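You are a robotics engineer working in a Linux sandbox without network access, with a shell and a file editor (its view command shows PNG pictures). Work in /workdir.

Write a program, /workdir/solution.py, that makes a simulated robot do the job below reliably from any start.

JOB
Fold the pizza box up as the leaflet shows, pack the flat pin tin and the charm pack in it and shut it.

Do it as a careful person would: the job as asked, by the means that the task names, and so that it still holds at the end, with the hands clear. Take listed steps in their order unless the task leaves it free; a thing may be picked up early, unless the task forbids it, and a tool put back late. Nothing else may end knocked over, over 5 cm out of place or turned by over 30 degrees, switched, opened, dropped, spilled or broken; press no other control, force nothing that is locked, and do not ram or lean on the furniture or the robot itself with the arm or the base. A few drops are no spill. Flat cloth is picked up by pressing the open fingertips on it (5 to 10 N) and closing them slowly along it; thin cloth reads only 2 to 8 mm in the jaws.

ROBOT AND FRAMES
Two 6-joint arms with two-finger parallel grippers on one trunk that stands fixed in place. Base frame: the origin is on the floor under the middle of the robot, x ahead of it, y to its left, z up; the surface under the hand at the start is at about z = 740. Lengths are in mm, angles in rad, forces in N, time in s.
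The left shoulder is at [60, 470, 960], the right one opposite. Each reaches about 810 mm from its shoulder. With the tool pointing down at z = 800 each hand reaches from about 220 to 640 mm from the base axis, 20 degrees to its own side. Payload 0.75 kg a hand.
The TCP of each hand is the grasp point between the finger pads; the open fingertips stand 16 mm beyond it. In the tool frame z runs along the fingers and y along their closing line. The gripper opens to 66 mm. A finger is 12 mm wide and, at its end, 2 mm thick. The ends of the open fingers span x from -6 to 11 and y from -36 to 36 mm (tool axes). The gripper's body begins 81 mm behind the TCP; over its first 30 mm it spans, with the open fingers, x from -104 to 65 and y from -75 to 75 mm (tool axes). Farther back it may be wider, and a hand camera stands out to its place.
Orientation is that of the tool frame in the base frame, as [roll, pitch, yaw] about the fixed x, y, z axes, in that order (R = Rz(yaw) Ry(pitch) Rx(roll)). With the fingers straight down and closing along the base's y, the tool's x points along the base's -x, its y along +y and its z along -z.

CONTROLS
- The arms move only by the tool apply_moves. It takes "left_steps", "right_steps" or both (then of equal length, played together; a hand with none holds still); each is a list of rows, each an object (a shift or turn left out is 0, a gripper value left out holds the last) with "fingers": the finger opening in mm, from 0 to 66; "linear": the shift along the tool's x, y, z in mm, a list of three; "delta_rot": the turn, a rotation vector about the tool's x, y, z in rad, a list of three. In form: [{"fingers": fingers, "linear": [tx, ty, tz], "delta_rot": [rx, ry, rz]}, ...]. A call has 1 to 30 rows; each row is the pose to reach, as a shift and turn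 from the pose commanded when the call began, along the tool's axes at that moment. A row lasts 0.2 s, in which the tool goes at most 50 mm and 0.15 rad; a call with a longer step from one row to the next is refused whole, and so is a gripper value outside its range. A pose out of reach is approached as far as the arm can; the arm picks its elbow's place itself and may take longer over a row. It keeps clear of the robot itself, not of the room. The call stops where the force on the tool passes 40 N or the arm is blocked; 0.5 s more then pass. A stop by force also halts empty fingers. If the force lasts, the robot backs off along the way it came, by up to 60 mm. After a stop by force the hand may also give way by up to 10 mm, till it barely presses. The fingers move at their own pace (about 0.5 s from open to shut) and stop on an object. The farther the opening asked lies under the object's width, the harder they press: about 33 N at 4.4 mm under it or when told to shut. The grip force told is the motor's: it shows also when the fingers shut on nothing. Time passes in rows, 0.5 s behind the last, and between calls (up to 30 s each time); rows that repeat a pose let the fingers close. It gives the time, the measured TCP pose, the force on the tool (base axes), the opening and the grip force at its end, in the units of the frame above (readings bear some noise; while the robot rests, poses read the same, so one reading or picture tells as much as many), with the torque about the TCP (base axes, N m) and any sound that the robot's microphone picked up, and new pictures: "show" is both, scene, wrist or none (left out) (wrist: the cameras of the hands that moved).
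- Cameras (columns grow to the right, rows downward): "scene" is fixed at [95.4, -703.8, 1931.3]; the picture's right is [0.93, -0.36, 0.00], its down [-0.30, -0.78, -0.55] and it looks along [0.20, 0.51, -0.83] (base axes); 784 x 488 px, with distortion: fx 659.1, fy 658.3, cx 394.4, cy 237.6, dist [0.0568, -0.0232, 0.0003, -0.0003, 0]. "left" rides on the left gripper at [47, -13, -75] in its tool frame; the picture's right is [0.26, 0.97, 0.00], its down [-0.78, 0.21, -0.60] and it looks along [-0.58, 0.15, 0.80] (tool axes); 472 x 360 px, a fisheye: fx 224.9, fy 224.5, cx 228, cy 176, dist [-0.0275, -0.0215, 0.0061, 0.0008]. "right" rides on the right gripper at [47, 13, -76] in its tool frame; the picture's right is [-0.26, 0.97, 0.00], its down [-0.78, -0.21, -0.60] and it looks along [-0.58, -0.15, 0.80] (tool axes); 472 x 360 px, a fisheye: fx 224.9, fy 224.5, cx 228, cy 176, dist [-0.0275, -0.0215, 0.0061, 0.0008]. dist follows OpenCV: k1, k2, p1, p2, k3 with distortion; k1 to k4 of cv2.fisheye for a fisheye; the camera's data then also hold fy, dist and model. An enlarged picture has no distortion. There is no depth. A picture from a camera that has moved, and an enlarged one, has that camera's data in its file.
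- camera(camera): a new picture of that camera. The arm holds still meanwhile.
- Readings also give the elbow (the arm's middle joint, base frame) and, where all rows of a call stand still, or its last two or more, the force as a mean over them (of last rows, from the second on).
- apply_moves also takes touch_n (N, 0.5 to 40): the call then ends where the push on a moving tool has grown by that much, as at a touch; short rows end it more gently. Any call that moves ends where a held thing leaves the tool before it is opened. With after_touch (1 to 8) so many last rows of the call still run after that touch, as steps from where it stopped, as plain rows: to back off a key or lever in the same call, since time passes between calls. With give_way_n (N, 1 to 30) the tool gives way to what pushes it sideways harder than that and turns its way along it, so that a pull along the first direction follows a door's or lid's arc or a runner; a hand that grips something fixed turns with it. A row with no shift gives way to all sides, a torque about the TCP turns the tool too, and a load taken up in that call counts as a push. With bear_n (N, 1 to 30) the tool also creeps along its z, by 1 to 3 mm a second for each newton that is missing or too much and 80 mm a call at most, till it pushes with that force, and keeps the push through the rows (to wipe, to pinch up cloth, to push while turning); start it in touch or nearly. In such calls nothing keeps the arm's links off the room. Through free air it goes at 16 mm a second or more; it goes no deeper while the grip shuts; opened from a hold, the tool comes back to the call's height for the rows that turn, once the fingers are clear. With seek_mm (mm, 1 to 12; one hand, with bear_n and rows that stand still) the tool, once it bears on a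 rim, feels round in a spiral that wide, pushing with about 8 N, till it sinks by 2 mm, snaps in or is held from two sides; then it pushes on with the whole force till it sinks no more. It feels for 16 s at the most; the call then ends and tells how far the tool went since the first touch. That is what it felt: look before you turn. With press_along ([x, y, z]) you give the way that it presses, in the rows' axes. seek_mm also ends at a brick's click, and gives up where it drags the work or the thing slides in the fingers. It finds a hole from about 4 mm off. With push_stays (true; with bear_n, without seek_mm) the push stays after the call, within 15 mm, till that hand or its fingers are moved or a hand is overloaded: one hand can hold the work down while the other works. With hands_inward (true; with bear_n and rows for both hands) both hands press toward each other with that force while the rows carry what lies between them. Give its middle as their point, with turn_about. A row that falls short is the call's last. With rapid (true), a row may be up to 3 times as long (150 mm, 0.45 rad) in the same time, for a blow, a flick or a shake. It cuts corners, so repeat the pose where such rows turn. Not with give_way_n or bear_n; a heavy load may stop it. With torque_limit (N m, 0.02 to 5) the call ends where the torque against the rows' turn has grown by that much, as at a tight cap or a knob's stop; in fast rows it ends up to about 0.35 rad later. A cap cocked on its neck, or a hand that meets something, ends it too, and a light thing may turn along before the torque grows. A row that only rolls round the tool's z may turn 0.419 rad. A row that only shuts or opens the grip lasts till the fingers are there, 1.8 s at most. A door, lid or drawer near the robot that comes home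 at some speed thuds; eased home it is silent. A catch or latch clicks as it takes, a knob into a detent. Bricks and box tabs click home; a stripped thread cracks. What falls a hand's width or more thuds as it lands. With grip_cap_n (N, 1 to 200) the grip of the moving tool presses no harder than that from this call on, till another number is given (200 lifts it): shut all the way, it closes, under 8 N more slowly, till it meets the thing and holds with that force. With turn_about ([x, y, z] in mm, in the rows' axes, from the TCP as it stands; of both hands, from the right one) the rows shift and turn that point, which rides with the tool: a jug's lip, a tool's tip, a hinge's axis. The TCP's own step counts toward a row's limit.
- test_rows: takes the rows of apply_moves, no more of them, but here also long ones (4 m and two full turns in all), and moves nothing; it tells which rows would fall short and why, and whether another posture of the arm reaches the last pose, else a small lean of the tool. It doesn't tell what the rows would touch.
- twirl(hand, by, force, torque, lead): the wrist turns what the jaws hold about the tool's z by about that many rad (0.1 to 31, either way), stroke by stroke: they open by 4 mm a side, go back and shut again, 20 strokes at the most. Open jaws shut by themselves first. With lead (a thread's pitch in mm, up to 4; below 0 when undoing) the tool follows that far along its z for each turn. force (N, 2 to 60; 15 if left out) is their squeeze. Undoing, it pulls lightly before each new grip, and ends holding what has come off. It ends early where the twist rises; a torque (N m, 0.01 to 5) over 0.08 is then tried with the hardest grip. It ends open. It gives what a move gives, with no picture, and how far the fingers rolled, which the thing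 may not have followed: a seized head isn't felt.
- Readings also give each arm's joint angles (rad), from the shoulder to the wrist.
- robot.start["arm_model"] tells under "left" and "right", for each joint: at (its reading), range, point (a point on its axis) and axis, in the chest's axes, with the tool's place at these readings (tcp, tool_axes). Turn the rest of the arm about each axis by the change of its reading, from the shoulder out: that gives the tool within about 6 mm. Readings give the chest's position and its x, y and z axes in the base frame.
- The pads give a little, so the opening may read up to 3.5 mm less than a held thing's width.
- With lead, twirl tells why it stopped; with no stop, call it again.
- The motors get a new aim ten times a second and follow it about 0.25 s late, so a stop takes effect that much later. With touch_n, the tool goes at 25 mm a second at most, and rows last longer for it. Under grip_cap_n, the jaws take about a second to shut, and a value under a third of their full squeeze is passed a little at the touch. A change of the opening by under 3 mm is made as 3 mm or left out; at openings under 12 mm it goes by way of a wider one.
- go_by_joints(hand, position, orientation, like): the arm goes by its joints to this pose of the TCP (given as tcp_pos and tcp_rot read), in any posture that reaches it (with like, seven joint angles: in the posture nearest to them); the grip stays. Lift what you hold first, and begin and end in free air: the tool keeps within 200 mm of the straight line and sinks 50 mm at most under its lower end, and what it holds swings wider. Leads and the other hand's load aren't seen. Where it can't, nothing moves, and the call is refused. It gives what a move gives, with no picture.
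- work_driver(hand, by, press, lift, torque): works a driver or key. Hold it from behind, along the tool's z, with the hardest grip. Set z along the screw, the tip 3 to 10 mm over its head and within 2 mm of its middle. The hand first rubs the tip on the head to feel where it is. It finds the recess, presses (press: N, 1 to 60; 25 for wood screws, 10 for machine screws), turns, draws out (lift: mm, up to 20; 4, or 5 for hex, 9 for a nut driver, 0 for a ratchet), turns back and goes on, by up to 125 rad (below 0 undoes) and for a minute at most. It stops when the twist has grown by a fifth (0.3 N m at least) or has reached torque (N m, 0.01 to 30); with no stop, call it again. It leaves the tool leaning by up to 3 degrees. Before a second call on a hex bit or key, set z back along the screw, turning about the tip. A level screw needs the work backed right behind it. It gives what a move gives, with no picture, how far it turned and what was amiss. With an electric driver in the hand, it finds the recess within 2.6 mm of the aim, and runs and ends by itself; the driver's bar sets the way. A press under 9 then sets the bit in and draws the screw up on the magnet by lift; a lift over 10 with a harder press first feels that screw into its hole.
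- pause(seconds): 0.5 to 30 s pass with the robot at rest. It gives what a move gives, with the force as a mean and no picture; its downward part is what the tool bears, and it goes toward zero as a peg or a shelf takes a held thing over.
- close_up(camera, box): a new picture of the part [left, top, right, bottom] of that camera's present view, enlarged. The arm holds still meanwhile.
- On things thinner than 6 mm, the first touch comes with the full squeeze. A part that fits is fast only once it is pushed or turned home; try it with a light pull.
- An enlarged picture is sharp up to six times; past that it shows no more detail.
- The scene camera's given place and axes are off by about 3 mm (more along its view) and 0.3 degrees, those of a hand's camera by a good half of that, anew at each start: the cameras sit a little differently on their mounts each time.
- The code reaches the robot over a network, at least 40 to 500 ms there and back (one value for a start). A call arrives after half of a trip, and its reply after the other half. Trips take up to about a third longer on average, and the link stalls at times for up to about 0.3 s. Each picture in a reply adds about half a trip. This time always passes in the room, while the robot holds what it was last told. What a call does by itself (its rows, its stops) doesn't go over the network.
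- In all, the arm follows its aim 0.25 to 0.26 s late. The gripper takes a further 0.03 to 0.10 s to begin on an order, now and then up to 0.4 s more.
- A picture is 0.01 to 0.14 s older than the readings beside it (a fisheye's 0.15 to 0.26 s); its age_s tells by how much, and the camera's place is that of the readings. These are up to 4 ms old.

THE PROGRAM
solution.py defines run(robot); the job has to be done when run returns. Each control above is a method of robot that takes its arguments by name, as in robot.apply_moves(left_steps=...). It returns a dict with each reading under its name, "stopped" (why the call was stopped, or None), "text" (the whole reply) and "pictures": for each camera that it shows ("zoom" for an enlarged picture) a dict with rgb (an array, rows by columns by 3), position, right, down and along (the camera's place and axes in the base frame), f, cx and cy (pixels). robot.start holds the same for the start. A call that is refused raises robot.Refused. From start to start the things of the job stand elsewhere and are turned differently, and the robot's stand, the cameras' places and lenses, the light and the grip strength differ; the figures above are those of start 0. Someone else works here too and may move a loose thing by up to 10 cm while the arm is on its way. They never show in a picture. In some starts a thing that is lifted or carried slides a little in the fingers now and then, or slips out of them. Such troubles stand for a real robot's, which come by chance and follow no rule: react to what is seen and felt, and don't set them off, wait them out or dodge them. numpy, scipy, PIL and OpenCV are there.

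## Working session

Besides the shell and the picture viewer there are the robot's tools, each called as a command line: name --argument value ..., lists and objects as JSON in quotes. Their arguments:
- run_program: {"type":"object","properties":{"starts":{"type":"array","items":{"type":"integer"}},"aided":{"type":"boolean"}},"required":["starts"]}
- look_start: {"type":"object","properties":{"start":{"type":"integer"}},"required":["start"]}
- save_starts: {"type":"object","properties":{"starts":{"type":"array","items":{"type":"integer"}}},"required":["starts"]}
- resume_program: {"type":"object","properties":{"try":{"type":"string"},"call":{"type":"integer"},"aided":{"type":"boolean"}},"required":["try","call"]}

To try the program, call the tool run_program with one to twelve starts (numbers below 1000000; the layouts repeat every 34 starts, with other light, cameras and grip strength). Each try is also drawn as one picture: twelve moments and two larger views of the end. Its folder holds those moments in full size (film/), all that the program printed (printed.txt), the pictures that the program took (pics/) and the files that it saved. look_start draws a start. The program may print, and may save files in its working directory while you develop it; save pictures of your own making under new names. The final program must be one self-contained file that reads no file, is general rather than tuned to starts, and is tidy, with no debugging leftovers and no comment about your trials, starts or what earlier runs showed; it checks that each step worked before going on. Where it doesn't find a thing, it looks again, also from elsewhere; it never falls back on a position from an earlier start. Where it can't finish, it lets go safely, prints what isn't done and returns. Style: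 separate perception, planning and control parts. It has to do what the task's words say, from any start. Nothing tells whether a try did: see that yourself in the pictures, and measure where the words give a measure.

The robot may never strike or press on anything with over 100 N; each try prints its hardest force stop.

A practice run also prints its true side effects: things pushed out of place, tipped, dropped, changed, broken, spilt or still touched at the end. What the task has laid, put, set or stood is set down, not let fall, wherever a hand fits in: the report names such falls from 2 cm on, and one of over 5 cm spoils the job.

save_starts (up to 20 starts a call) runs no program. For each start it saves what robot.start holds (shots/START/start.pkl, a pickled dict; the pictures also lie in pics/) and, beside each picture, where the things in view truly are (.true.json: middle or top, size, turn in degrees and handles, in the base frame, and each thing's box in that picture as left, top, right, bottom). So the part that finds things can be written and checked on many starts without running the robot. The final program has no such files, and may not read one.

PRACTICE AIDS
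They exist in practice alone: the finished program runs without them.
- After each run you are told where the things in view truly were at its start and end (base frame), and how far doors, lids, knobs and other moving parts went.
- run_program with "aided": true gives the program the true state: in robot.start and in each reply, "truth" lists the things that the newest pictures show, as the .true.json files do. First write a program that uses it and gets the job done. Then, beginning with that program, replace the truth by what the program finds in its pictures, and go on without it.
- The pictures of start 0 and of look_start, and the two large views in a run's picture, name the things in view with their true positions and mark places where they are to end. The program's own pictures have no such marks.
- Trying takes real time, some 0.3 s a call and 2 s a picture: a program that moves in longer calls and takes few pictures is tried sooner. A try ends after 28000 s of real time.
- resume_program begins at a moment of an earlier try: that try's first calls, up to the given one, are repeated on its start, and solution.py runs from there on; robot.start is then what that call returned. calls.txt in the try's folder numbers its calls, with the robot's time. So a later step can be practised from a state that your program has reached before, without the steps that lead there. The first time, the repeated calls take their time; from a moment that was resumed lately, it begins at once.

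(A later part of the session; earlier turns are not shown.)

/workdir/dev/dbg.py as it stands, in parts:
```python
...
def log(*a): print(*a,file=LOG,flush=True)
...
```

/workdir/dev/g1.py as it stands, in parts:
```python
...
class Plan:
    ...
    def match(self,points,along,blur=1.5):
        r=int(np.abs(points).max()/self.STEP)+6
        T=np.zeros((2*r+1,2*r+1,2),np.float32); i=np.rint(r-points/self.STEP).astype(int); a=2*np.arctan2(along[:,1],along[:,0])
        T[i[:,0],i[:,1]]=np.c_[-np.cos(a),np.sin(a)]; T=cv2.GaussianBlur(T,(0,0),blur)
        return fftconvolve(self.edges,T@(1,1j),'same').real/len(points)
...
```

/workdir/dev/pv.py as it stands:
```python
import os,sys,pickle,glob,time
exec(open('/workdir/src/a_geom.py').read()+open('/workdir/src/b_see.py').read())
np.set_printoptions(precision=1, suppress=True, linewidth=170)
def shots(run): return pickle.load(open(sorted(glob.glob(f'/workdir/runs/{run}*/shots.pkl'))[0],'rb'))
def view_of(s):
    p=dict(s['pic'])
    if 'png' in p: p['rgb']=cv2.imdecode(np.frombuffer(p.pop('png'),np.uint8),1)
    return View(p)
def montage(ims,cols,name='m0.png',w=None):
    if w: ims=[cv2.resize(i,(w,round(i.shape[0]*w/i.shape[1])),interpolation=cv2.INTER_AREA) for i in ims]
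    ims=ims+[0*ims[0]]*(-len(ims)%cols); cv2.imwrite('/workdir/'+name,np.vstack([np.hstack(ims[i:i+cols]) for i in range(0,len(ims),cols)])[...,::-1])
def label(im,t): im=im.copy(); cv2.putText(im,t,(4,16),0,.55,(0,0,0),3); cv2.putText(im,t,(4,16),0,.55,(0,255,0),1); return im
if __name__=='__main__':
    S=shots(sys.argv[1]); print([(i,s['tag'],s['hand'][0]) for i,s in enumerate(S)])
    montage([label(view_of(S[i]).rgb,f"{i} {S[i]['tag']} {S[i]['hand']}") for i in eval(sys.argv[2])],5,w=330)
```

```bash
cd /workdir && cat > seg.sh <<'E'
#!/bin/sh
# seg.sh RUN FROM TO
d=$(ls -d /workdir/runs/$1* | head -1)
awk -v a=$2 -v b=$3 '{ if (match($0,/#[0-9]+/)) n=substr($0,RSTART+1,RLENGTH-1)+0; if (n>=a && n<=b) print substr($0,1,170) }' $d/log.txt
E
chmod +x seg.sh; ./seg.sh 130_start32 35 66; echo; ./seg.sh 130_start32 290 322; echo; ./seg.sh 130_start31 214 228; echo; ./seg.sh 130_start29 208 232; echo; ./seg.sh 130_start33 157 190
```

```text
#35 r go [116. -10.  78.] err [ 1.3 -1.6  1. ] F [3. 2. 4.] o 24.1
  #37 S9 hold r n158 q0.74 T [ 399. -104.] -0.2 E [ 1.9  0.6 -0.1] 
#38 r hold [116. -10.   3.] err [ 1.1 -0.8 -0.3] F [-2. -2. 23.] o 24.1
#39 l go [-145.   20.   70.] err [-1.4 -1.6 -3. ] F [ 1. -1.  5.] o 50.1
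  #41 S10 lift_edge l n296 q0.83 T [ 399. -104.] -0.2 E [ 2.1  0.8 -0.1] 
#42 l lift_edge [-145.   20.    0.] err [ 0.7 -2.1  1.4] F [-4.  9.  5.] o 50.1
#43 l lift_edge [-140.   20.    0.] err [22.2  3.8  3.5] F [-5.  9.  4.] o 50.1
#43 r lift_edge [116. -11.   3.] err [ 1.1 -0.9 -0.3] F [10.  2. 26.] o 24.1
#45 l lift_edge [-64.  20. 173.] err [19.4 13.2 -9.8] F [-12.  15.  -2.] o 50.1
#46 l lift_edge [-162.   20.  105.] err [0.2 1.3 2.3] F [ 0.  1. -6.] o 50.1
#46 r lift_edge [116. -11.   3.] err [ 1.1 -0.8 -0.4] F [-3. -2. 25.] o 24.1
#47 r release [116. -11.  93.] err [1.  0.1 1.8] F [-1. -1. -7.] o 24.1
  #49 S11 crease_far r n168 q0.67 T [ 399. -103.] -0.3 E [3.7 2.3 0.4] side+=-0(+10)
#50 r go [ -20. -270.  150.] err [-1.4  1.9  1.1] F [10.  3. -3.] o 65.5
#51 l go [  0. 105.  78.] err [-1.5 -0.3  2. ] F [ 2. -3.  5.] o 19.9
  #53 S12 hold l n240 q0.72 T [ 400. -104.] -0.1 E [2.5 1.1 0.4] side+=-0(+10)
#54 l hold [ -0. 105.   3.] err [ 1.5 -0.6 -3.3] F [-2.  2. 20.] o 19.9
#55 r go [151. -30.  72.] err [0.1 0.8 1.1] F [4. 2. 5.] o 65.5
  #57 S13 sweep r n207 q0.67 T [ 399. -104.] -0.2 E [2.9 1.7 0.8] side+=0(+10)
#59 r sweep [ 55. -30.  23.] err [-16.7  -3.6 -19.1] F [ 6.  4. -1.] o 65.5
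#60 r sweep [111. -30. 103.] err [ 1.1 -0.2  0.2] F [-2.  0. -7.] o 65.5
#61 r go [ -0. -55. 135.] err [-0.   1.6 -1.2] F [10.  8. -3.] o 65.5
  #63 S14 sweep r n257 q0.70 h0.88 ALT T [ 388. -106.] -4.3 E [ 4.1  3.2 -0.2] 
#64 r go [-45. -85. 150.] err [ 1.9  0.9 -0.7] F [10.  7. -0.] o 65.5
  #66 S15 sweep r n318 q0.69 h0.81 ALT T [ 388. -107.] -4.1 E [ 3.9  1.6 -0.1] 

  #291 S61 hold l n243 q0.79 T [402. -46.] 0.4 E [2.4 1.4 0. ] 
#292 l hold [-0. 15.  3.] err [ 0.9 -0.3  0.5] F [ 8. -7. 30.] o 49.3
#293 r go [  -0. -373.   70.] err [-3.3 -0.4  0.1] F [3. 1. 5.] o 49.8
  #295 S62 lift_edge r n165 q0.64 T [403. -48.] 0.3 E [1.3 3.9 0.4] 
#296 r lift_edge [  -0. -373.    0.] err [-3.1 -1.  -0. ] F [-1. -1. 18.] o 50.1
#297 r lift_edge [  -0. -368.    0.] err [-2.1 -2.2  0.2] F [-14. -14.  12.] o 51.5
#297 l lift_edge [ 0. 14.  3.] err [ 1.2 -0.4  0.3] F [ 1.  5. 29.] o 49.0
#299 r lift_edge [  -0. -223.  210.] err [-4.7  7.9 -4.9] F [-10.  -8.  -3.] o 49.8
#300 r lift_edge [  -0. -374.  160.] err [2.3 1.4 4.2] F [-1. -1. -8.] o 49.8
#300 l lift_edge [ 0. 14.  3.] err [ 1.3 -0.5  0.5] F [-0.  3. 25.] o 49.3
#301 r go [  -0. -330.  150.] err [ 1.3 -0.3  1.8] F [-9. -1. -3.] o 65.8
  #303 S63 lift r n443 q0.64 h0.51 ALT T [404. -48.] 0.6 E [2.3 2.1 0.3] back wall=3(-1) lid=19(+1)
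#304 r go [ -45. -330.  150.] err [0.9 0.7 5.1] F [11.  2.  0.] o 65.8
  #306 S64 lift r n214 q0.63 h0.62 ALT T [404. -48.] 0.6 E [3.3 1.9 0.5] back wall=3(+5) lid=19(+24)
#307 r go [-126. -282.  177.] err [-1.  -1.4 -1.8] F [10. -0. -1.] o 39.8
#308 r twist [-112. -233.  116.] err [ 1.3  1.5 -0.8] F [-3. -2.  1.] o 0.0
PRINT Trying again to fold the wings up: the jaws missed the card
#309 r back_out [-112. -233.  116.] err [ 3.2 -0.  -0.6] F [-4. -0.  1.] o 8.1
#310 r back_out [-112. -385.  131.] err [0.7 0.6 2.3] F [-8.  4.  0.] o 8.1
#311 r go [ -20. -395.  150.] err [2.5 0.1 0.4] F [-10.   0.   1.] o 66.1
#313 l back_out [-2. 16.  3.] err [-0.7 -2.   1.1] F [-12.  15.   7.] o 57.4
#314 l go [-20. 270. 150.] err [ 2.5 -2.2 -0.6] F [10. -8. -3.] o 66.1
  #317 S65 take_stock r n95 q0.57 T [405. -49.] 0.5 E [ 2.9 -0.9  0.4] back wall=3(+8) lid=18(+24)
  #319 S66 take_stock l n529 q0.60 h0.17 T [405. -49.] 0.5 E [1.5 1.4 0.3] back wall=3(+9) lid=18(+25)
#320 l go [-0. 15. 78.] err [-4.5 -1.7 -6.8] F [-12.  16.   2.] o 50.1
  #322 S67 hold l n247 q0.58 T [405. -49.] 0.5 E [1.8 1.2 0.1] back wall=3(+9) lid=18(+25)

#214 r go [  -0. -373.   70.] err [-1.3 -0.7 -1.5] F [2. 1. 4.] o 49.9
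  #216 S46 lift_edge r n157 q0.51 T [404. -44.] 0.4 E [-1.4  1.2 -0.3] 
#217 r lift_edge [  -0. -373.    0.] err [-0.6 -1.4  1.1] F [-2. -2. 16.] o 50.2
#218 r lift_edge [  -0. -368.    0.] err [0.6 0.8 0.2] F [-13. -12.   6.] o 51.5
#218 l lift_edge [-0. 15.  3.] err [ 0.  -2.1  0.3] F [ 4.  1. 26.] o 50.2
#220 r lift_edge [  -0. -223.  210.] err [-4.9  7.8 -5.1] F [-7. -9. -3.] o 50.2
#221 r lift_edge [  -0. -374.  160.] err [2.  0.7 1.1] F [ 0.  0. -8.] o 49.9
#221 l lift_edge [-0. 15.  3.] err [ 0.  -2.2  0.3] F [ 8. -9. 26.] o 50.2
#222 r go [  -0. -330.  150.] err [2.  0.2 0.5] F [-10.  -2.  -1.] o 65.9
  #224 S47 lift r n447 q0.65 h0.60 ALT T [405. -44.] 0.4 E [-1.6  0.6 -0.3] lid=21(-1)
#225 r go [ -45. -330.  150.] err [1.4 0.9 0.4] F [10.  1. -1.] o 65.9
  #227 S48 lift r n473 q0.64 h0.56 ALT T [405. -44.] 0.4 E [-1.9  0.9 -0.3] 
#228 r go [-126. -347.   84.] err [-0.1  0.1 -0.3] F [-4.  3.  8.] o 40.0

#208 r go [  -0. -373.   70.] err [-0.7 -1.5 -0.6] F [2. 1. 4.] o 49.8
  #210 S45 lift_edge r n160 q0.61 T [402. -47.] 0.1 E [-0.2  4.4  0.6] 
#211 r lift_edge [  -0. -373.    0.] err [1.3 1.9 3.7] F [-13.  -5.  21.] o 50.1
#212 r lift_edge [  -0. -368.    0.] err [1.  8.3 1.4] F [ 9. -1. -3.] o 49.8
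#212 l lift_edge [ 1. 11.  3.] err [ 0.5 -2.2  0.4] F [-9. 14. 23.] o 49.8
#214 r lift_edge [  -0. -223.  210.] err [-6.6  9.6 -6.4] F [-9. -8. -3.] o 49.8
#215 r lift_edge [  -0. -374.  160.] err [ 1.8 -0.5  1.5] F [-1.  0. -8.] o 49.8
#215 l lift_edge [ 1. 11.  3.] err [ 0.5 -2.2  0.4] F [ 3. -2. 24.] o 49.8
#216 r go [  -0. -330.  150.] err [ 2.2 -0.   0.5] F [-11.  -0.  -1.] o 65.7
  #218 S46 lift r n465 q0.66 h0.68 T [402. -47.] 0.1 E [-0.4 -0.6 -0.1] 
#219 r go [  -0. -373.   70.] err [-0.7  0.4  0.1] F [3. 1. 6.] o 49.8
  #221 S47 lift_edge r n154 q0.66 T [402. -47.] 0.1 E [-2.7  5.1  0.5] 
#222 r lift_edge [  -0. -373.    0.] err [-1.1  0.8 -1.1] F [2. 0. 4.] o 49.8
#223 r lift_edge [  -0. -368.    0.] err [-0.9 -2.3 -1. ] F [-14. -16.  10.] o 51.9
#223 l lift_edge [ 1. 11.  3.] err [ 0.7 -2.   0.2] F [-5. 12. 26.] o 49.8
#225 r lift_edge [  -0. -223.  210.] err [2.3 1.2 2.9] F [ -2. -12.   6.] o 50.7
#226 r lift_edge [  -0. -374.  160.] err [1.2 0.3 0.1] F [-0. -0. -7.] o 49.8
#226 l lift_edge [ 1. 11.  3.] err [ 0.8 -1.8  0.3] F [ 3. -2. 28.] o 49.8
#227 r go [  -0. -330.  150.] err [-0.1 -0.7  0.5] F [-12.  -1.  -0.] o 65.7
  #229 S48 lift r n443 q0.64 h0.56 T [402. -47.] 0.2 E [-0.8  1.3 -0. ] lid=24(+0)
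#230 r go [-126. -344.   90.] err [ 2.6 -2.2 -0.1] F [ 2. -2.  6.] o 39.9
#231 r twist [-112. -272.   58.] err [-0.6  0.2 -0.9] F [-0. -2.  6.] o 1.8

  #157 S33 lift l n281 q0.74 h0.37 T [ 400. -105.] -0.7 E [0.6 0.8 0.1] side-=85(-1) front wall=8(+1)
#158 l go [-45. 164. 150.] err [ 0.7 -1.9  4. ] F [ 1.  1. -8.] o 66.0
  #160 S34 lift l n418 q0.77 h0.73 T [ 400. -105.] -0.8 E [1.5 1.2 0.4] 
#161 l go [-20. 270. 150.] err [-0.2 -0.9  2. ] F [12. -9. -2.] o 66.0
#162 r go [ -0. -66.  78.] err [-1.5 -2.5 -0.9] F [-3. -1.  4.] o 19.8
  #164 S35 hold r n178 q0.69 T [ 400. -104.] -0.9 E [0.6 2.  0.3] 
#165 r hold [ -0. -66.   3.] err [ 0.6  2.4 -0.2] F [-4. -4. 25.] o 19.8
#166 l go [114.  60. 108.] err [-2.9  1.  -0.8] F [-17.  15.   1.] o 66.0
  #168 S36 sweep l n226 q0.70 T [ 401. -103.] -0.7 E [-0.1  1.5  0.1] 
#169 l sweep [92. 60. 39.] err [-2.5 -2.8  1.5] F [ 24. -17.  -6.] o 66.0
#170 l sweep [111.  60. 103.] err [1.3 0.6 3.7] F [-2.  0. -6.] o 66.0
#171 l go [ -0.  85. 135.] err [-0.  -1.3  3.3] F [ 0.  1. -7.] o 66.0
  #173 S37 sweep l n354 q0.74 h0.81 T [ 399. -102.] 0.3 E [0.6 1.2 0.4] side+=91(+0)
#174 l go [-10. 218.  64.] err [-0.4 -0.3 -2.4] F [ 0. -0.  4.] o 0.0
  #176 S38 raise_strip l n248 q0.73 T [ 399. -102.] 0.2 E [ 0.5 -0.7  0.5] 
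#178 l raise_strip [-10.  92.  93.] err [1.5 0.3 1. ] F [-8. 12.  3.] o 22.9
#179 l follow [-10.  74.  49.] err [ 1.7  1.9 -0.5] F [-5.  7.  9.] o 32.1
#180 l follow [-10.  72.  19.] err [-0.5 -4.7  4.8] F [ 3. -6.  8.] o 42.2
#181 r go [ -20. -270.  150.] err [0.8 0.5 1. ] F [11.  3. -3.] o 65.8
#182 l latch [-10.  98.  17.] err [  0.4 -12.5  18.8] F [  5. -18.   7.] o 2.6
#184 l latch [-10. 131.  77.] err [1.7 0.2 0.9] F [-1.  2. -8.] o 66.0
#185 l go [-20. 270. 150.] err [-0.   0.9 -1.2] F [ 10. -10.  -2.] o 66.0
  #187 S39 latch l n331 q0.77 h0.92 ALT T [ 370. -129.] -11.0 E [6.4 4.3 0.3] side-=89(-2) front wall=43(-1) wall top=32(+16) inner wall=23(-13)
#188 l go [-45. 270. 150.] err [-0.1  1.  -0.8] F [11. -9. -2.] o 66.0
  #190 S40 latch l n402 q0.76 h0.92 ALT T [ 370. -129.] -11.0 E [5.1 6.3 0.4] wall top=32(+14) inner wall=23(-15)
```

```bash
cd /workdir && cat dev/ov.py; echo ------; cat dev/bench.py
```

```text
"""ov.py "[(run,(i,..)),..]" [true] : overlays of follow_box"""
exec(open('/workdir/dev/pv.py').read().split("if __name__")[0])
def draw(v,fit,t):
    im=cv2.resize(np.asarray(v.data['rgb']),None,fx=2,fy=2,interpolation=cv2.INTER_CUBIC)
    for p,n,w,h in zip(*fit.debug,fit.hits):
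        for c in (p,p+n*w): cv2.circle(im,tuple(np.int32((c*2+.5)*16)),20,(0,200,0) if h else (255,0,255),-1,cv2.LINE_AA,4)
    return label(im,t)[:560]
def world_of(s):
    w=World(); w.x,w.P,w.fast=s['x'].copy(),s['P'].copy(),s['fast']; v=view_of(s); w.hide_fingers(s['hand'],v,s['opening']); return w,v
if __name__=='__main__':
    ims=[]
    for r,I in eval(sys.argv[1]):
        S=shots(r)
        for i in I:
            s=S[i]; w,v=world_of(s)
            if len(sys.argv)>2: w.set_box(s['pose']+S[6]['x'][40:43]-S[5]['pose'],(1.5,.5)); w.set_folds(s['angles'],1); fit=w.see_box(s['hand'],s['q'],v)
            else: fit=w.follow_box(s['hand'],s['q'],v,**s.get('kw',{}))
            ims.append(draw(v,fit,f"{r} {i} {s['tag']} q{fit.share():.2f}"))
    montage(ims,2,w=760)
------
import os; os.environ['OMP_NUM_THREADS']=os.environ['OPENBLAS_NUM_THREADS']='1'
exec(open('/workdir/dev/ov.py').read().split("if __name__==")[0]); cv2.setNumThreads(1)
def cases():
    try: return pickle.load(open('/tmp/cases.pkl','rb'))
    except FileNotFoundError: pass
    C=[]
    for r,end in (('086_start1',30),('086_start2',30),('086_start6',30),('086_start7',24),('082_start4',66),('082_start8',45),('080',50)):
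        S=shots(r)
        for i,s in list(enumerate(S))[(0 if r=='080' else 8):end]:
            if s.get('pose') is None or (i+len(r))%2 and s['tag'] not in('sweep','lower_lid','tuck_flap','latch'): continue
            w=World(); n=len(s['x']); w.x[:n]=s['x']; w.P[:n,:n]=s['P']; g=S[6]['x'][40:43]-S[5]['pose'] if n>43 else 0
            w.set_box(s['pose']+g,(1,.4)); w.set_folds({k:v for k,v in s['angles'].items() if abs(v)>.7},1.5); s['x'],s['P'],s['fast']=w.x.copy(),w.P.copy(),set()
            w,v=world_of(s); f=w.see_box(s['hand'],s['q'],v); s['ref']=w.x.copy(); s['refq']=f.share(); s['id']=f"{r} {i} {s['tag']}"; s.pop('truth',0)
            if f.share()>.52: C.append(s)
            else: print('skip',s['id'],round(f.share(),2))
    pickle.dump(C,open('/tmp/cases.pkl','wb')); return C
def one(a):
    k,(s,shift,degs,mult)=a; rng=np.random.default_rng(k); w,v=world_of(s); a=rng.uniform(0,7)
    w.x[40:43]+=vec(np.cos(a)*shift,np.sin(a)*shift,rad(degs)*rng.choice((-1,1))); w.loosen_box(shift*mult,degs*mult)
    w.set_folds({n:v+rng.normal()*3 for n,v in s['angles'].items() if abs(v)>3},3); t=time.process_time(); f=w.see_box(s['hand'],s['q'],v); t=time.process_time()-t
    (p,R),(p0,R0)=(w.into_box(*w.tool(s['hand'],s['q'],x),x) for x in (w.x,s['ref'])); e=np.r_[(p-p0)[:2],rotvec(R@R0.T)[2]]; ok=norm(e[:2])<3 and abs(e[2])<rad(1.2)
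    return ok,(not ok) and f.share()>Fit.GOOD,f.share()-s['refq'],t,np.abs(w.x[43:]-list(s['angles'].values())).max(),*(e*(1,1,57.3)),*(np.sqrt(np.diag(w.P))[40:43]*(1,1,57.3))
def bench(name):
    import multiprocessing as mp
    for cfg in ((6,2.5,.5),(14,4,.85)):
        with mp.Pool(2) as p: R=np.array(p.map(one,list(enumerate((s,*cfg) for s in C))))
        print(name,cfg,f'n{len(R)} ok {R[:,0].mean():.2f} wrong {R[:,1].mean():.2f} dq {R[:,2].mean():.3f} t {R[:,3].mean():.2f} fold {R[R[:,0]>0,4].mean():.1f}',flush=True)
    return R
C=cases()
if __name__=='__main__': bench('now')
```

```bash
cd /workdir && cat dev/peek.py; for s in 29 31 32 33 34 35; do grep -E ' l (follow|latch) |!#' runs/130_start$s/log.txt | grep -v '131\.' | cut -c1-110 | head -9; echo; done; cp dev/peek.py solution.py
```

```text
def run(robot):
    f=open('log.txt','w'); print(robot.start['clock'],robot.start['left_tcp_pos'],file=f)
    for i in range(7):
        r=robot.camera(camera='left'); T={x['name'].replace('pizza box ',''):x for x in r['truth']}
        r=robot.camera(camera='scene'); T={**{x['name'].replace('pizza box ',''):x for x in r['truth']},**T}
        r=robot.pause(seconds=.5)
        print(r['clock'],r['left_tcp_pos'],r['left_opening'],[T.get(k,{}).get('now') for k in ('front wall','wall top','inner wall','right front ear','left front ear','right side','left side')],T['front wall']['centre'],file=f,flush=True)
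#178 l follow [-10.  74.  49.] err [ 0.3  2.5 -0.7] F [-5.  9. 11.] o 33.9
#179 l follow [-10.  73.  19.] err [-1.5 -3.9  1.7] F [ 0. -4.  8.] o 42.3
#181 l latch [-10.  98.  17.] err [-1.6 -0.9 -0.6] F [  8. -18.  -5.] o 8.4
  !#182  | heard: click, click

#184 l follow [-10.  74.  49.] err [ 0.5  1.6 -0.2] F [-6.  9. 10.] o 33.0
#185 l follow [-10.  72.  19.] err [-1.3 -3.6  4.7] F [ 2. -6.  8.] o 42.6
#187 l latch [-10.  98.  17.] err [-0.2 -0.3 -1. ] F [  8. -18.  -3.] o 8.3
  !#188  | heard: click, click

#251 l follow [-10.  74.  49.] err [-0.1  3.1 -1.4] F [-5.  9. 11.] o 34.2
#252 l follow [-10.  73.  19.] err [-1.7 -3.5  1.5] F [-2.  1.  8.] o 42.0
  !#254 stopped in row 2 (left hand): the held thing left the tool; the comman | stopped in row 2 (left hand):
#255 l latch [-10.  98.  17.] err [-0.3  1.2 -3.9] F [  8. -19.  -5.] o 8.1
  !#275  | heard: click, click

#179 l follow [-10.  74.  49.] err [ 1.7  1.9 -0.5] F [-5.  7.  9.] o 32.1
#180 l follow [-10.  72.  19.] err [-0.5 -4.7  4.8] F [ 3. -6.  8.] o 42.2
#182 l latch [-10.  98.  17.] err [  0.4 -12.5  18.8] F [  5. -18.   7.] o 2.6
  !#208 stopped in row 11 (left hand): the held thing left the tool; the comma | stopped in row 11 (left hand)
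#209 l follow [-10.  73.  48.] err [-1.1  3.2 -6.1] F [-8. 10.  9.] o 27.5
#210 l follow [-10.  72.  19.] err [-2.1 -3.4  1.1] F [ 1. -5.  7.] o 42.0
#213 l latch [-10.  98.  17.] err [-0.6 -0.5 -2. ] F [  9. -19.  -5.] o 8.1
  !#223  | heard: click, click

#185 l follow [-10.  74.  49.] err [1.2 1.9 0.1] F [-2.  8. 12.] o 32.8
#186 l follow [-10.  73.  19.] err [ 0.1 -2.9  5.6] F [ 4. -8.  7.] o 42.1
#188 l latch [-10.  98.  17.] err [-0.7 -0.8  1.1] F [  7. -18.  -3.] o 8.3
  !#197  | heard: click, click

#229 l follow [-10.  74.  49.] err [ 1.4  3.2 -1.1] F [-5. 10. 11.] o 32.4
#230 l follow [-10.  73.  19.] err [-2.  -3.7  1.4] F [ 1. -3.  7.] o 43.2
#232 l latch [-10.  98.  17.] err [-1.  -0.9 -2.7] F [  8. -18.  -5.] o 8.4
  !#241  | heard: click, click
```

resume_program --try "130_start33" --call 180 --aided true

```text
start 33: the program ran to its end; ended at 369 s after 21 calls; force stops 0; side effects: swap box is still touched; swap box inner is still touched; picture: runs/131_start33/film.png
truly, at the start (base frame, mm): pizza box middle [390.0, -90.0, 741.0], turned -180.0 degrees; flat pin tin middle [438.0, 211.0, 756.0], turned -90.0 degrees; pizza box inside top [390.0, -92.0, 743.0], turned -180.0 degrees; charm pack middle [532.0, 217.0, 756.0], turned -81.0 degrees; pizza box inner wall middle [390.0, 86.0, 741.0], turned to 0.0 degrees (shut 90.0, open 0.0); pizza box wall top middle [390.0, 59.0, 741.0], turned to -0.0 degrees (shut 90.0, open 0.0); notions board middle [485.0, 214.0, 744.0], turned -86.0 degrees; pizza box front wall middle [390.0, 31.0, 741.0], turned to -0.0 degrees (shut 90.0, open 0.0); pizza box right front ear middle [274.0, 32.0, 741.0], turned to -0.0 degrees (shut 90.0, open 0.0); pizza box left front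 ear middle [506.0, 32.0, 741.0], turned to -0.0 degrees (shut 90.0, open 0.0); pizza box right side middle [274.0, -90.0, 741.0], turned to 0.0 degrees (shut 90.0, open 0.0); pizza box right back ear middle [274.0, -211.0, 741.0], turned to 0.0 degrees (shut 90.0, open 0.0); pizza box back wall middle [390.0, -212.0, 741.0], turned to -0.0 degrees (shut 90.0, open 0.0); pizza box left side middle [506.0, -90.0, 741.0], turned to 0.0 degrees (shut 90.0, open 0.0); pizza box right lid wing middle [284.0, -331.0, 741.0], turned to 0.0 degrees (shut 90.0, open 0.0); pizza box left back ear middle [506.0, -211.0, 741.0], turned to 0.0 degrees (shut 90.0, open 0.0)
truly, at the end (base frame, mm): pizza box middle [400.0, -102.0, 741.0], turned -180.0 degrees; flat pin tin middle [438.0, 211.0, 756.0], turned -90.0 degrees; pizza box inside top [400.0, -104.0, 743.0], turned -180.0 degrees; charm pack middle [532.0, 217.0, 756.0], turned -81.0 degrees; pizza box wall top middle [400.0, -8.0, 790.0], turned to 97.3 degrees (shut 90.0, open 0.0); pizza box inner wall middle [400.0, -25.0, 770.0], turned to 47.4 degrees (shut 90.0, open 0.0); pizza box front wall middle [400.0, -5.0, 766.0], turned to 88.4 degrees (shut 90.0, open 0.0); pizza box right front ear middle [337.0, -9.0, 766.0], turned to 89.5 degrees (shut 90.0, open 0.0); pizza box back wall middle [400.0, -223.0, 742.0], turned to 0.9 degrees (shut 90.0, open 0.0); pizza box right back ear middle [336.0, -196.0, 766.0], turned to 88.8 degrees (shut 90.0, open 0.0); pizza box left back ear middle [464.0, -196.0, 766.0], turned to 87.8 degrees (shut 90.0, open 0.0); pizza box right side middle [308.0, -102.0, 766.0], turned to 90.1 degrees (shut 90.0, open 0.0); pizza box left side middle [491.0, -102.0, 766.0],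 turned to 90.0 degrees (shut 90.0, open 0.0); pizza box lid middle [400.0, -339.0, 742.0], turned to -1.1 degrees (shut 90.0, open 0.0); pizza box right lid wing middle [294.0, -343.0, 742.0], turned to 1.4 degrees (shut 90.0, open 0.0); pizza box left lid wing middle [506.0, -343.0, 742.0], turned to 1.3 degrees (shut 90.0, open 0.0)
truly, parts that move: pizza box inner wall turns from 90 (shut) to 0 (open) degrees: 0 at the start, 0 to 47.4 on the way, 47.4 at the end; pizza box wall top turns from 90 (shut) to 0 (open) degrees: -0 at the start, -0 to 97.4 on the way, 97.3 at the end; pizza box front wall turns from 90 (shut) to 0 (open) degrees: -0 at the start, -0 to 89 on the way, 88.4 at the end; pizza box right front ear turns from 90 (shut) to 0 (open) degrees: -0 at the start, -39.3 to 164.3 on the way, 89.5 at the end; pizza box left front ear turns from 90 (shut) to 0 (open) degrees: -0 at the start, -41.4 to 163.3 on the way, 89.5 at the end; pizza box right side turns from 90 (shut) to 0 (open) degrees: 0 at the start, 0 to 152.1 on the way, 90.1 at the end; pizza box right back ear turns from 90 (shut) to 0 (open) degrees: 0 at the start, -39.7 to 162.8 on the way, 88.8 at the end; pizza box back wall turns from 90 (shut) to 0 (open) degrees: -0 at the start, -0 to 15.8 on the way, 0.9 at the end
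```

resume_program --try "130_start33" --call 181 --aided true

```text
start 33: the program ran to its end; ended at 373 s after 21 calls; force stops 0; side effects: swap box front is still touched; picture: runs/132_start33/film.png
truly, at the start (base frame, mm): pizza box middle [390.0, -90.0, 741.0], turned -180.0 degrees; flat pin tin middle [438.0, 211.0, 756.0], turned -90.0 degrees; pizza box inside top [390.0, -92.0, 743.0], turned -180.0 degrees; charm pack middle [532.0, 217.0, 756.0], turned -81.0 degrees; pizza box inner wall middle [390.0, 86.0, 741.0], turned to 0.0 degrees (shut 90.0, open 0.0); pizza box wall top middle [390.0, 59.0, 741.0], turned to -0.0 degrees (shut 90.0, open 0.0); notions board middle [485.0, 214.0, 744.0], turned -86.0 degrees; pizza box front wall middle [390.0, 31.0, 741.0], turned to -0.0 degrees (shut 90.0, open 0.0); pizza box right front ear middle [274.0, 32.0, 741.0], turned to -0.0 degrees (shut 90.0, open 0.0); pizza box left front ear middle [506.0, 32.0, 741.0], turned to -0.0 degrees (shut 90.0, open 0.0); pizza box right side middle [274.0, -90.0, 741.0], turned to 0.0 degrees (shut 90.0, open 0.0); pizza box right back ear middle [274.0, -211.0, 741.0], turned to 0.0 degrees (shut 90.0, open 0.0); pizza box back wall middle [390.0, -212.0, 741.0], turned to -0.0 degrees (shut 90.0, open 0.0); pizza box left side middle [506.0, -90.0, 741.0], turned to 0.0 degrees (shut 90.0, open 0.0); pizza box right lid wing middle [284.0, -331.0, 741.0], turned to 0.0 degrees (shut 90.0, open 0.0); pizza box left back ear middle [506.0, -211.0, 741.0], turned to 0.0 degrees (shut 90.0, open 0.0)
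truly, at the end (base frame, mm): pizza box middle [400.0, -116.0, 741.0], turned -180.0 degrees; flat pin tin middle [438.0, 211.0, 756.0], turned -90.0 degrees; pizza box inside top [400.0, -118.0, 743.0], turned -180.0 degrees; charm pack middle [532.0, 217.0, 756.0], turned -81.0 degrees; pizza box front wall middle [400.0, -4.0, 761.0], turned to 50.8 degrees (shut 90.0, open 0.0); pizza box wall top middle [400.0, 11.0, 783.0], turned to 56.4 degrees (shut 90.0, open 0.0); pizza box inner wall middle [400.0, -6.0, 805.0], turned to 22.4 degrees (shut 90.0, open 0.0); pizza box right front ear middle [337.0, -21.0, 766.0], turned to 87.2 degrees (shut 90.0, open 0.0); pizza box left front ear middle [462.0, -21.0, 766.0], turned to 87.3 degrees (shut 90.0, open 0.0); pizza box right side middle [308.0, -116.0, 766.0], turned to 89.5 degrees (shut 90.0, open 0.0); pizza box left side middle [491.0, -116.0, 766.0], turned to 90.0 degrees (shut 90.0, open 0.0); pizza box lid middle [400.0, -353.0, 742.0], turned to -1.0 degrees (shut 90.0, open 0.0); pizza box right lid wing middle [294.0, -356.0, 742.0], turned to 1.4 degrees (shut 90.0, open 0.0); pizza box lid flap middle [400.0, -465.0, 742.0], turned to 0.2 degrees (shut 90.0, open 0.0); pizza box right back ear middle [336.0, -210.0, 766.0], turned to 88.5 degrees (shut 90.0, open 0.0); pizza box left lid wing middle [506.0, -356.0, 742.0], turned to 1.3 degrees (shut 90.0, open 0.0)
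truly, parts that move: pizza box inner wall turns from 90 (shut) to 0 (open) degrees: 0 at the start, 0 to 44.5 on the way, 22.4 at the end; pizza box wall top turns from 90 (shut) to 0 (open) degrees: -0 at the start, -0 to 97.4 on the way, 56.4 at the end; pizza box front wall turns from 90 (shut) to 0 (open) degrees: -0 at the start, -0 to 88.3 on the way, 50.8 at the end; pizza box right front ear turns from 90 (shut) to 0 (open) degrees: -0 at the start, -0 to 87.2 on the way, 87.2 at the end; pizza box left front ear turns from 90 (shut) to 0 (open) degrees: -0 at the start, -0 to 89.5 on the way, 87.3 at the end; pizza box right side turns from 90 (shut) to 0 (open) degrees: 0 at the start, 0 to 90.1 on the way, 89.5 at the end; pizza box right back ear turns from 90 (shut) to 0 (open) degrees: 0 at the start, 0 to 88.8 on the way, 88.5 at the end; pizza box back wall turns from 90 (shut) to 0 (open) degrees: -0 at the start, -0 to 0.9 on the way, 0.9 at the end
```

resume_program --try "130_start33" --call 182 --aided true

```text
start 33: the program ran to its end; ended at 379 s after 21 calls; force stops 0; side effects: swap box front is still touched; swap box inner is still touched; picture: runs/133_start33/film.png
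truly, at the start (base frame, mm): pizza box middle [390.0, -90.0, 741.0], turned -180.0 degrees; flat pin tin middle [438.0, 211.0, 756.0], turned -90.0 degrees; pizza box inside top [390.0, -92.0, 743.0], turned -180.0 degrees; charm pack middle [532.0, 217.0, 756.0], turned -81.0 degrees; pizza box inner wall middle [390.0, 86.0, 741.0], turned to 0.0 degrees (shut 90.0, open 0.0); pizza box wall top middle [390.0, 59.0, 741.0], turned to -0.0 degrees (shut 90.0, open 0.0); notions board middle [485.0, 214.0, 744.0], turned -86.0 degrees; pizza box front wall middle [390.0, 31.0, 741.0], turned to -0.0 degrees (shut 90.0, open 0.0); pizza box right front ear middle [274.0, 32.0, 741.0], turned to -0.0 degrees (shut 90.0, open 0.0); pizza box left front ear middle [506.0, 32.0, 741.0], turned to -0.0 degrees (shut 90.0, open 0.0); pizza box right side middle [274.0, -90.0, 741.0], turned to 0.0 degrees (shut 90.0, open 0.0); pizza box right back ear middle [274.0, -211.0, 741.0], turned to 0.0 degrees (shut 90.0, open 0.0); pizza box back wall middle [390.0, -212.0, 741.0], turned to -0.0 degrees (shut 90.0, open 0.0); pizza box left side middle [506.0, -90.0, 741.0], turned to 0.0 degrees (shut 90.0, open 0.0); pizza box right lid wing middle [284.0, -331.0, 741.0], turned to 0.0 degrees (shut 90.0, open 0.0); pizza box left back ear middle [506.0, -211.0, 741.0], turned to 0.0 degrees (shut 90.0, open 0.0)
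truly, at the end (base frame, mm): pizza box middle [390.0, -124.0, 741.0], turned 176.0 degrees; flat pin tin middle [438.0, 211.0, 756.0], turned -90.0 degrees; pizza box inside top [390.0, -126.0, 743.0], turned 176.0 degrees; charm pack middle [532.0, 217.0, 756.0], turned -81.0 degrees; pizza box wall top middle [397.0, -21.0, 794.0], turned to 3.6 degrees (shut 90.0, open 0.0); pizza box front wall middle [397.0, -25.0, 766.0], turned to 82.6 degrees (shut 90.0, open 0.0); pizza box inner wall middle [397.0, -24.0, 821.0], turned to 10.9 degrees (shut 90.0, open 0.0); pizza box right front ear middle [334.0, -27.0, 767.0], turned to 89.1 degrees (shut 90.0, open 0.0); pizza box left front ear middle [459.0, -35.0, 766.0], turned to 89.1 degrees (shut 90.0, open 0.0); pizza box right side middle [299.0, -118.0, 766.0], turned to 89.0 degrees (shut 90.0, open 0.0); pizza box left side middle [482.0, -130.0, 766.0], turned to 89.7 degrees (shut 90.0, open 0.0); pizza box lid middle [375.0, -361.0, 742.0], turned to -1.2 degrees (shut 90.0, open 0.0); pizza box left lid wing middle [481.0, -371.0, 742.0], turned to 1.3 degrees (shut 90.0, open 0.0); pizza box lid flap middle [368.0, -472.0, 742.0], turned to 0.2 degrees (shut 90.0, open 0.0); pizza box right lid wing middle [269.0, -358.0, 742.0], turned to 1.3 degrees (shut 90.0, open 0.0); pizza box right back ear middle [320.0, -214.0, 766.0], turned to 88.4 degrees (shut 90.0, open 0.0)
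truly, parts that move: pizza box inner wall turns from 90 (shut) to 0 (open) degrees: 0 at the start, 0 to 44.5 on the way, 10.9 at the end; pizza box wall top turns from 90 (shut) to 0 (open) degrees: -0 at the start, -0 to 97.4 on the way, 3.6 at the end; pizza box front wall turns from 90 (shut) to 0 (open) degrees: -0 at the start, -0 to 88.3 on the way, 82.6 at the end; pizza box right front ear turns from 90 (shut) to 0 (open) degrees: -0 at the start, -0 to 89.1 on the way, 89.1 at the end; pizza box left front ear turns from 90 (shut) to 0 (open) degrees: -0 at the start, -0 to 89.5 on the way, 89.1 at the end; pizza box right side turns from 90 (shut) to 0 (open) degrees: 0 at the start, 0 to 90.1 on the way, 89 at the end; pizza box right back ear turns from 90 (shut) to 0 (open) degrees: 0 at the start, 0 to 88.8 on the way, 88.4 at the end; pizza box back wall turns from 90 (shut) to 0 (open) degrees: -0 at the start, -0 to 1 on the way, 1 at the end
```

```bash
cd /workdir && for r in 131 132 133; do sed -n '1,2p;8p' runs/${r}_start33/log.txt; done; sed -n 178,184p runs/130_start33/calls.txt; python3 - <<'E'
import cv2,numpy as np,glob
ims=[cv2.imread(sorted(glob.glob(f'runs/{r}_start33/pics/*left.png'))[-1]) for r in (131,132,133)]
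cv2.imwrite('m0.png',np.hstack(ims))
E
```

```text
353.5 [383.3, -17.4, 782.7]
355.7 [383.0, -16.6, 781.3] 42.2 [88.3, 97.4, 45.2, 89.5, 89.5, 90.1, 90.0] [400.0, -5.0, 766.0]
368.5 [383.0, -16.7, 780.5] 42.2 [88.4, 97.3, 47.3, 89.5, 89.5, 90.1, 90.0] [400.0, -5.0, 766.0]
358.1 [382.3, -12.7, 773.5]
360.3 [382.3, -12.7, 773.5] 41.1 [50.9, 56.4, 22.4, 87.2, 87.3, 89.5, 90.0] [400.0, -4.0, 761.0]
373.1 [382.3, -12.7, 773.4] 41.1 [50.8, 56.4, 22.4, 87.2, 87.3, 89.5, 90.0] [400.0, -4.0, 761.0]
363.5 [384.0, -24.9, 795.2]
365.7 [384.0, -24.9, 795.2] 2.6 [82.6, 3.6, 10.9, 89.1, 89.2, 89.0, 89.7] [397.0, -25.0, 766.0]
378.5 [384.1, -24.8, 795.1] 2.6 [82.6, 3.6, 10.9, 89.1, 89.1, 89.0, 89.7] [397.0, -25.0, 766.0]
178 341.9 s apply_moves
179 347.7 s apply_moves
180 353.5 s apply_moves
181 358.1 s apply_moves
182 363.5 s apply_moves
183 370.3 s apply_moves
184 371.3 s apply_moves
```

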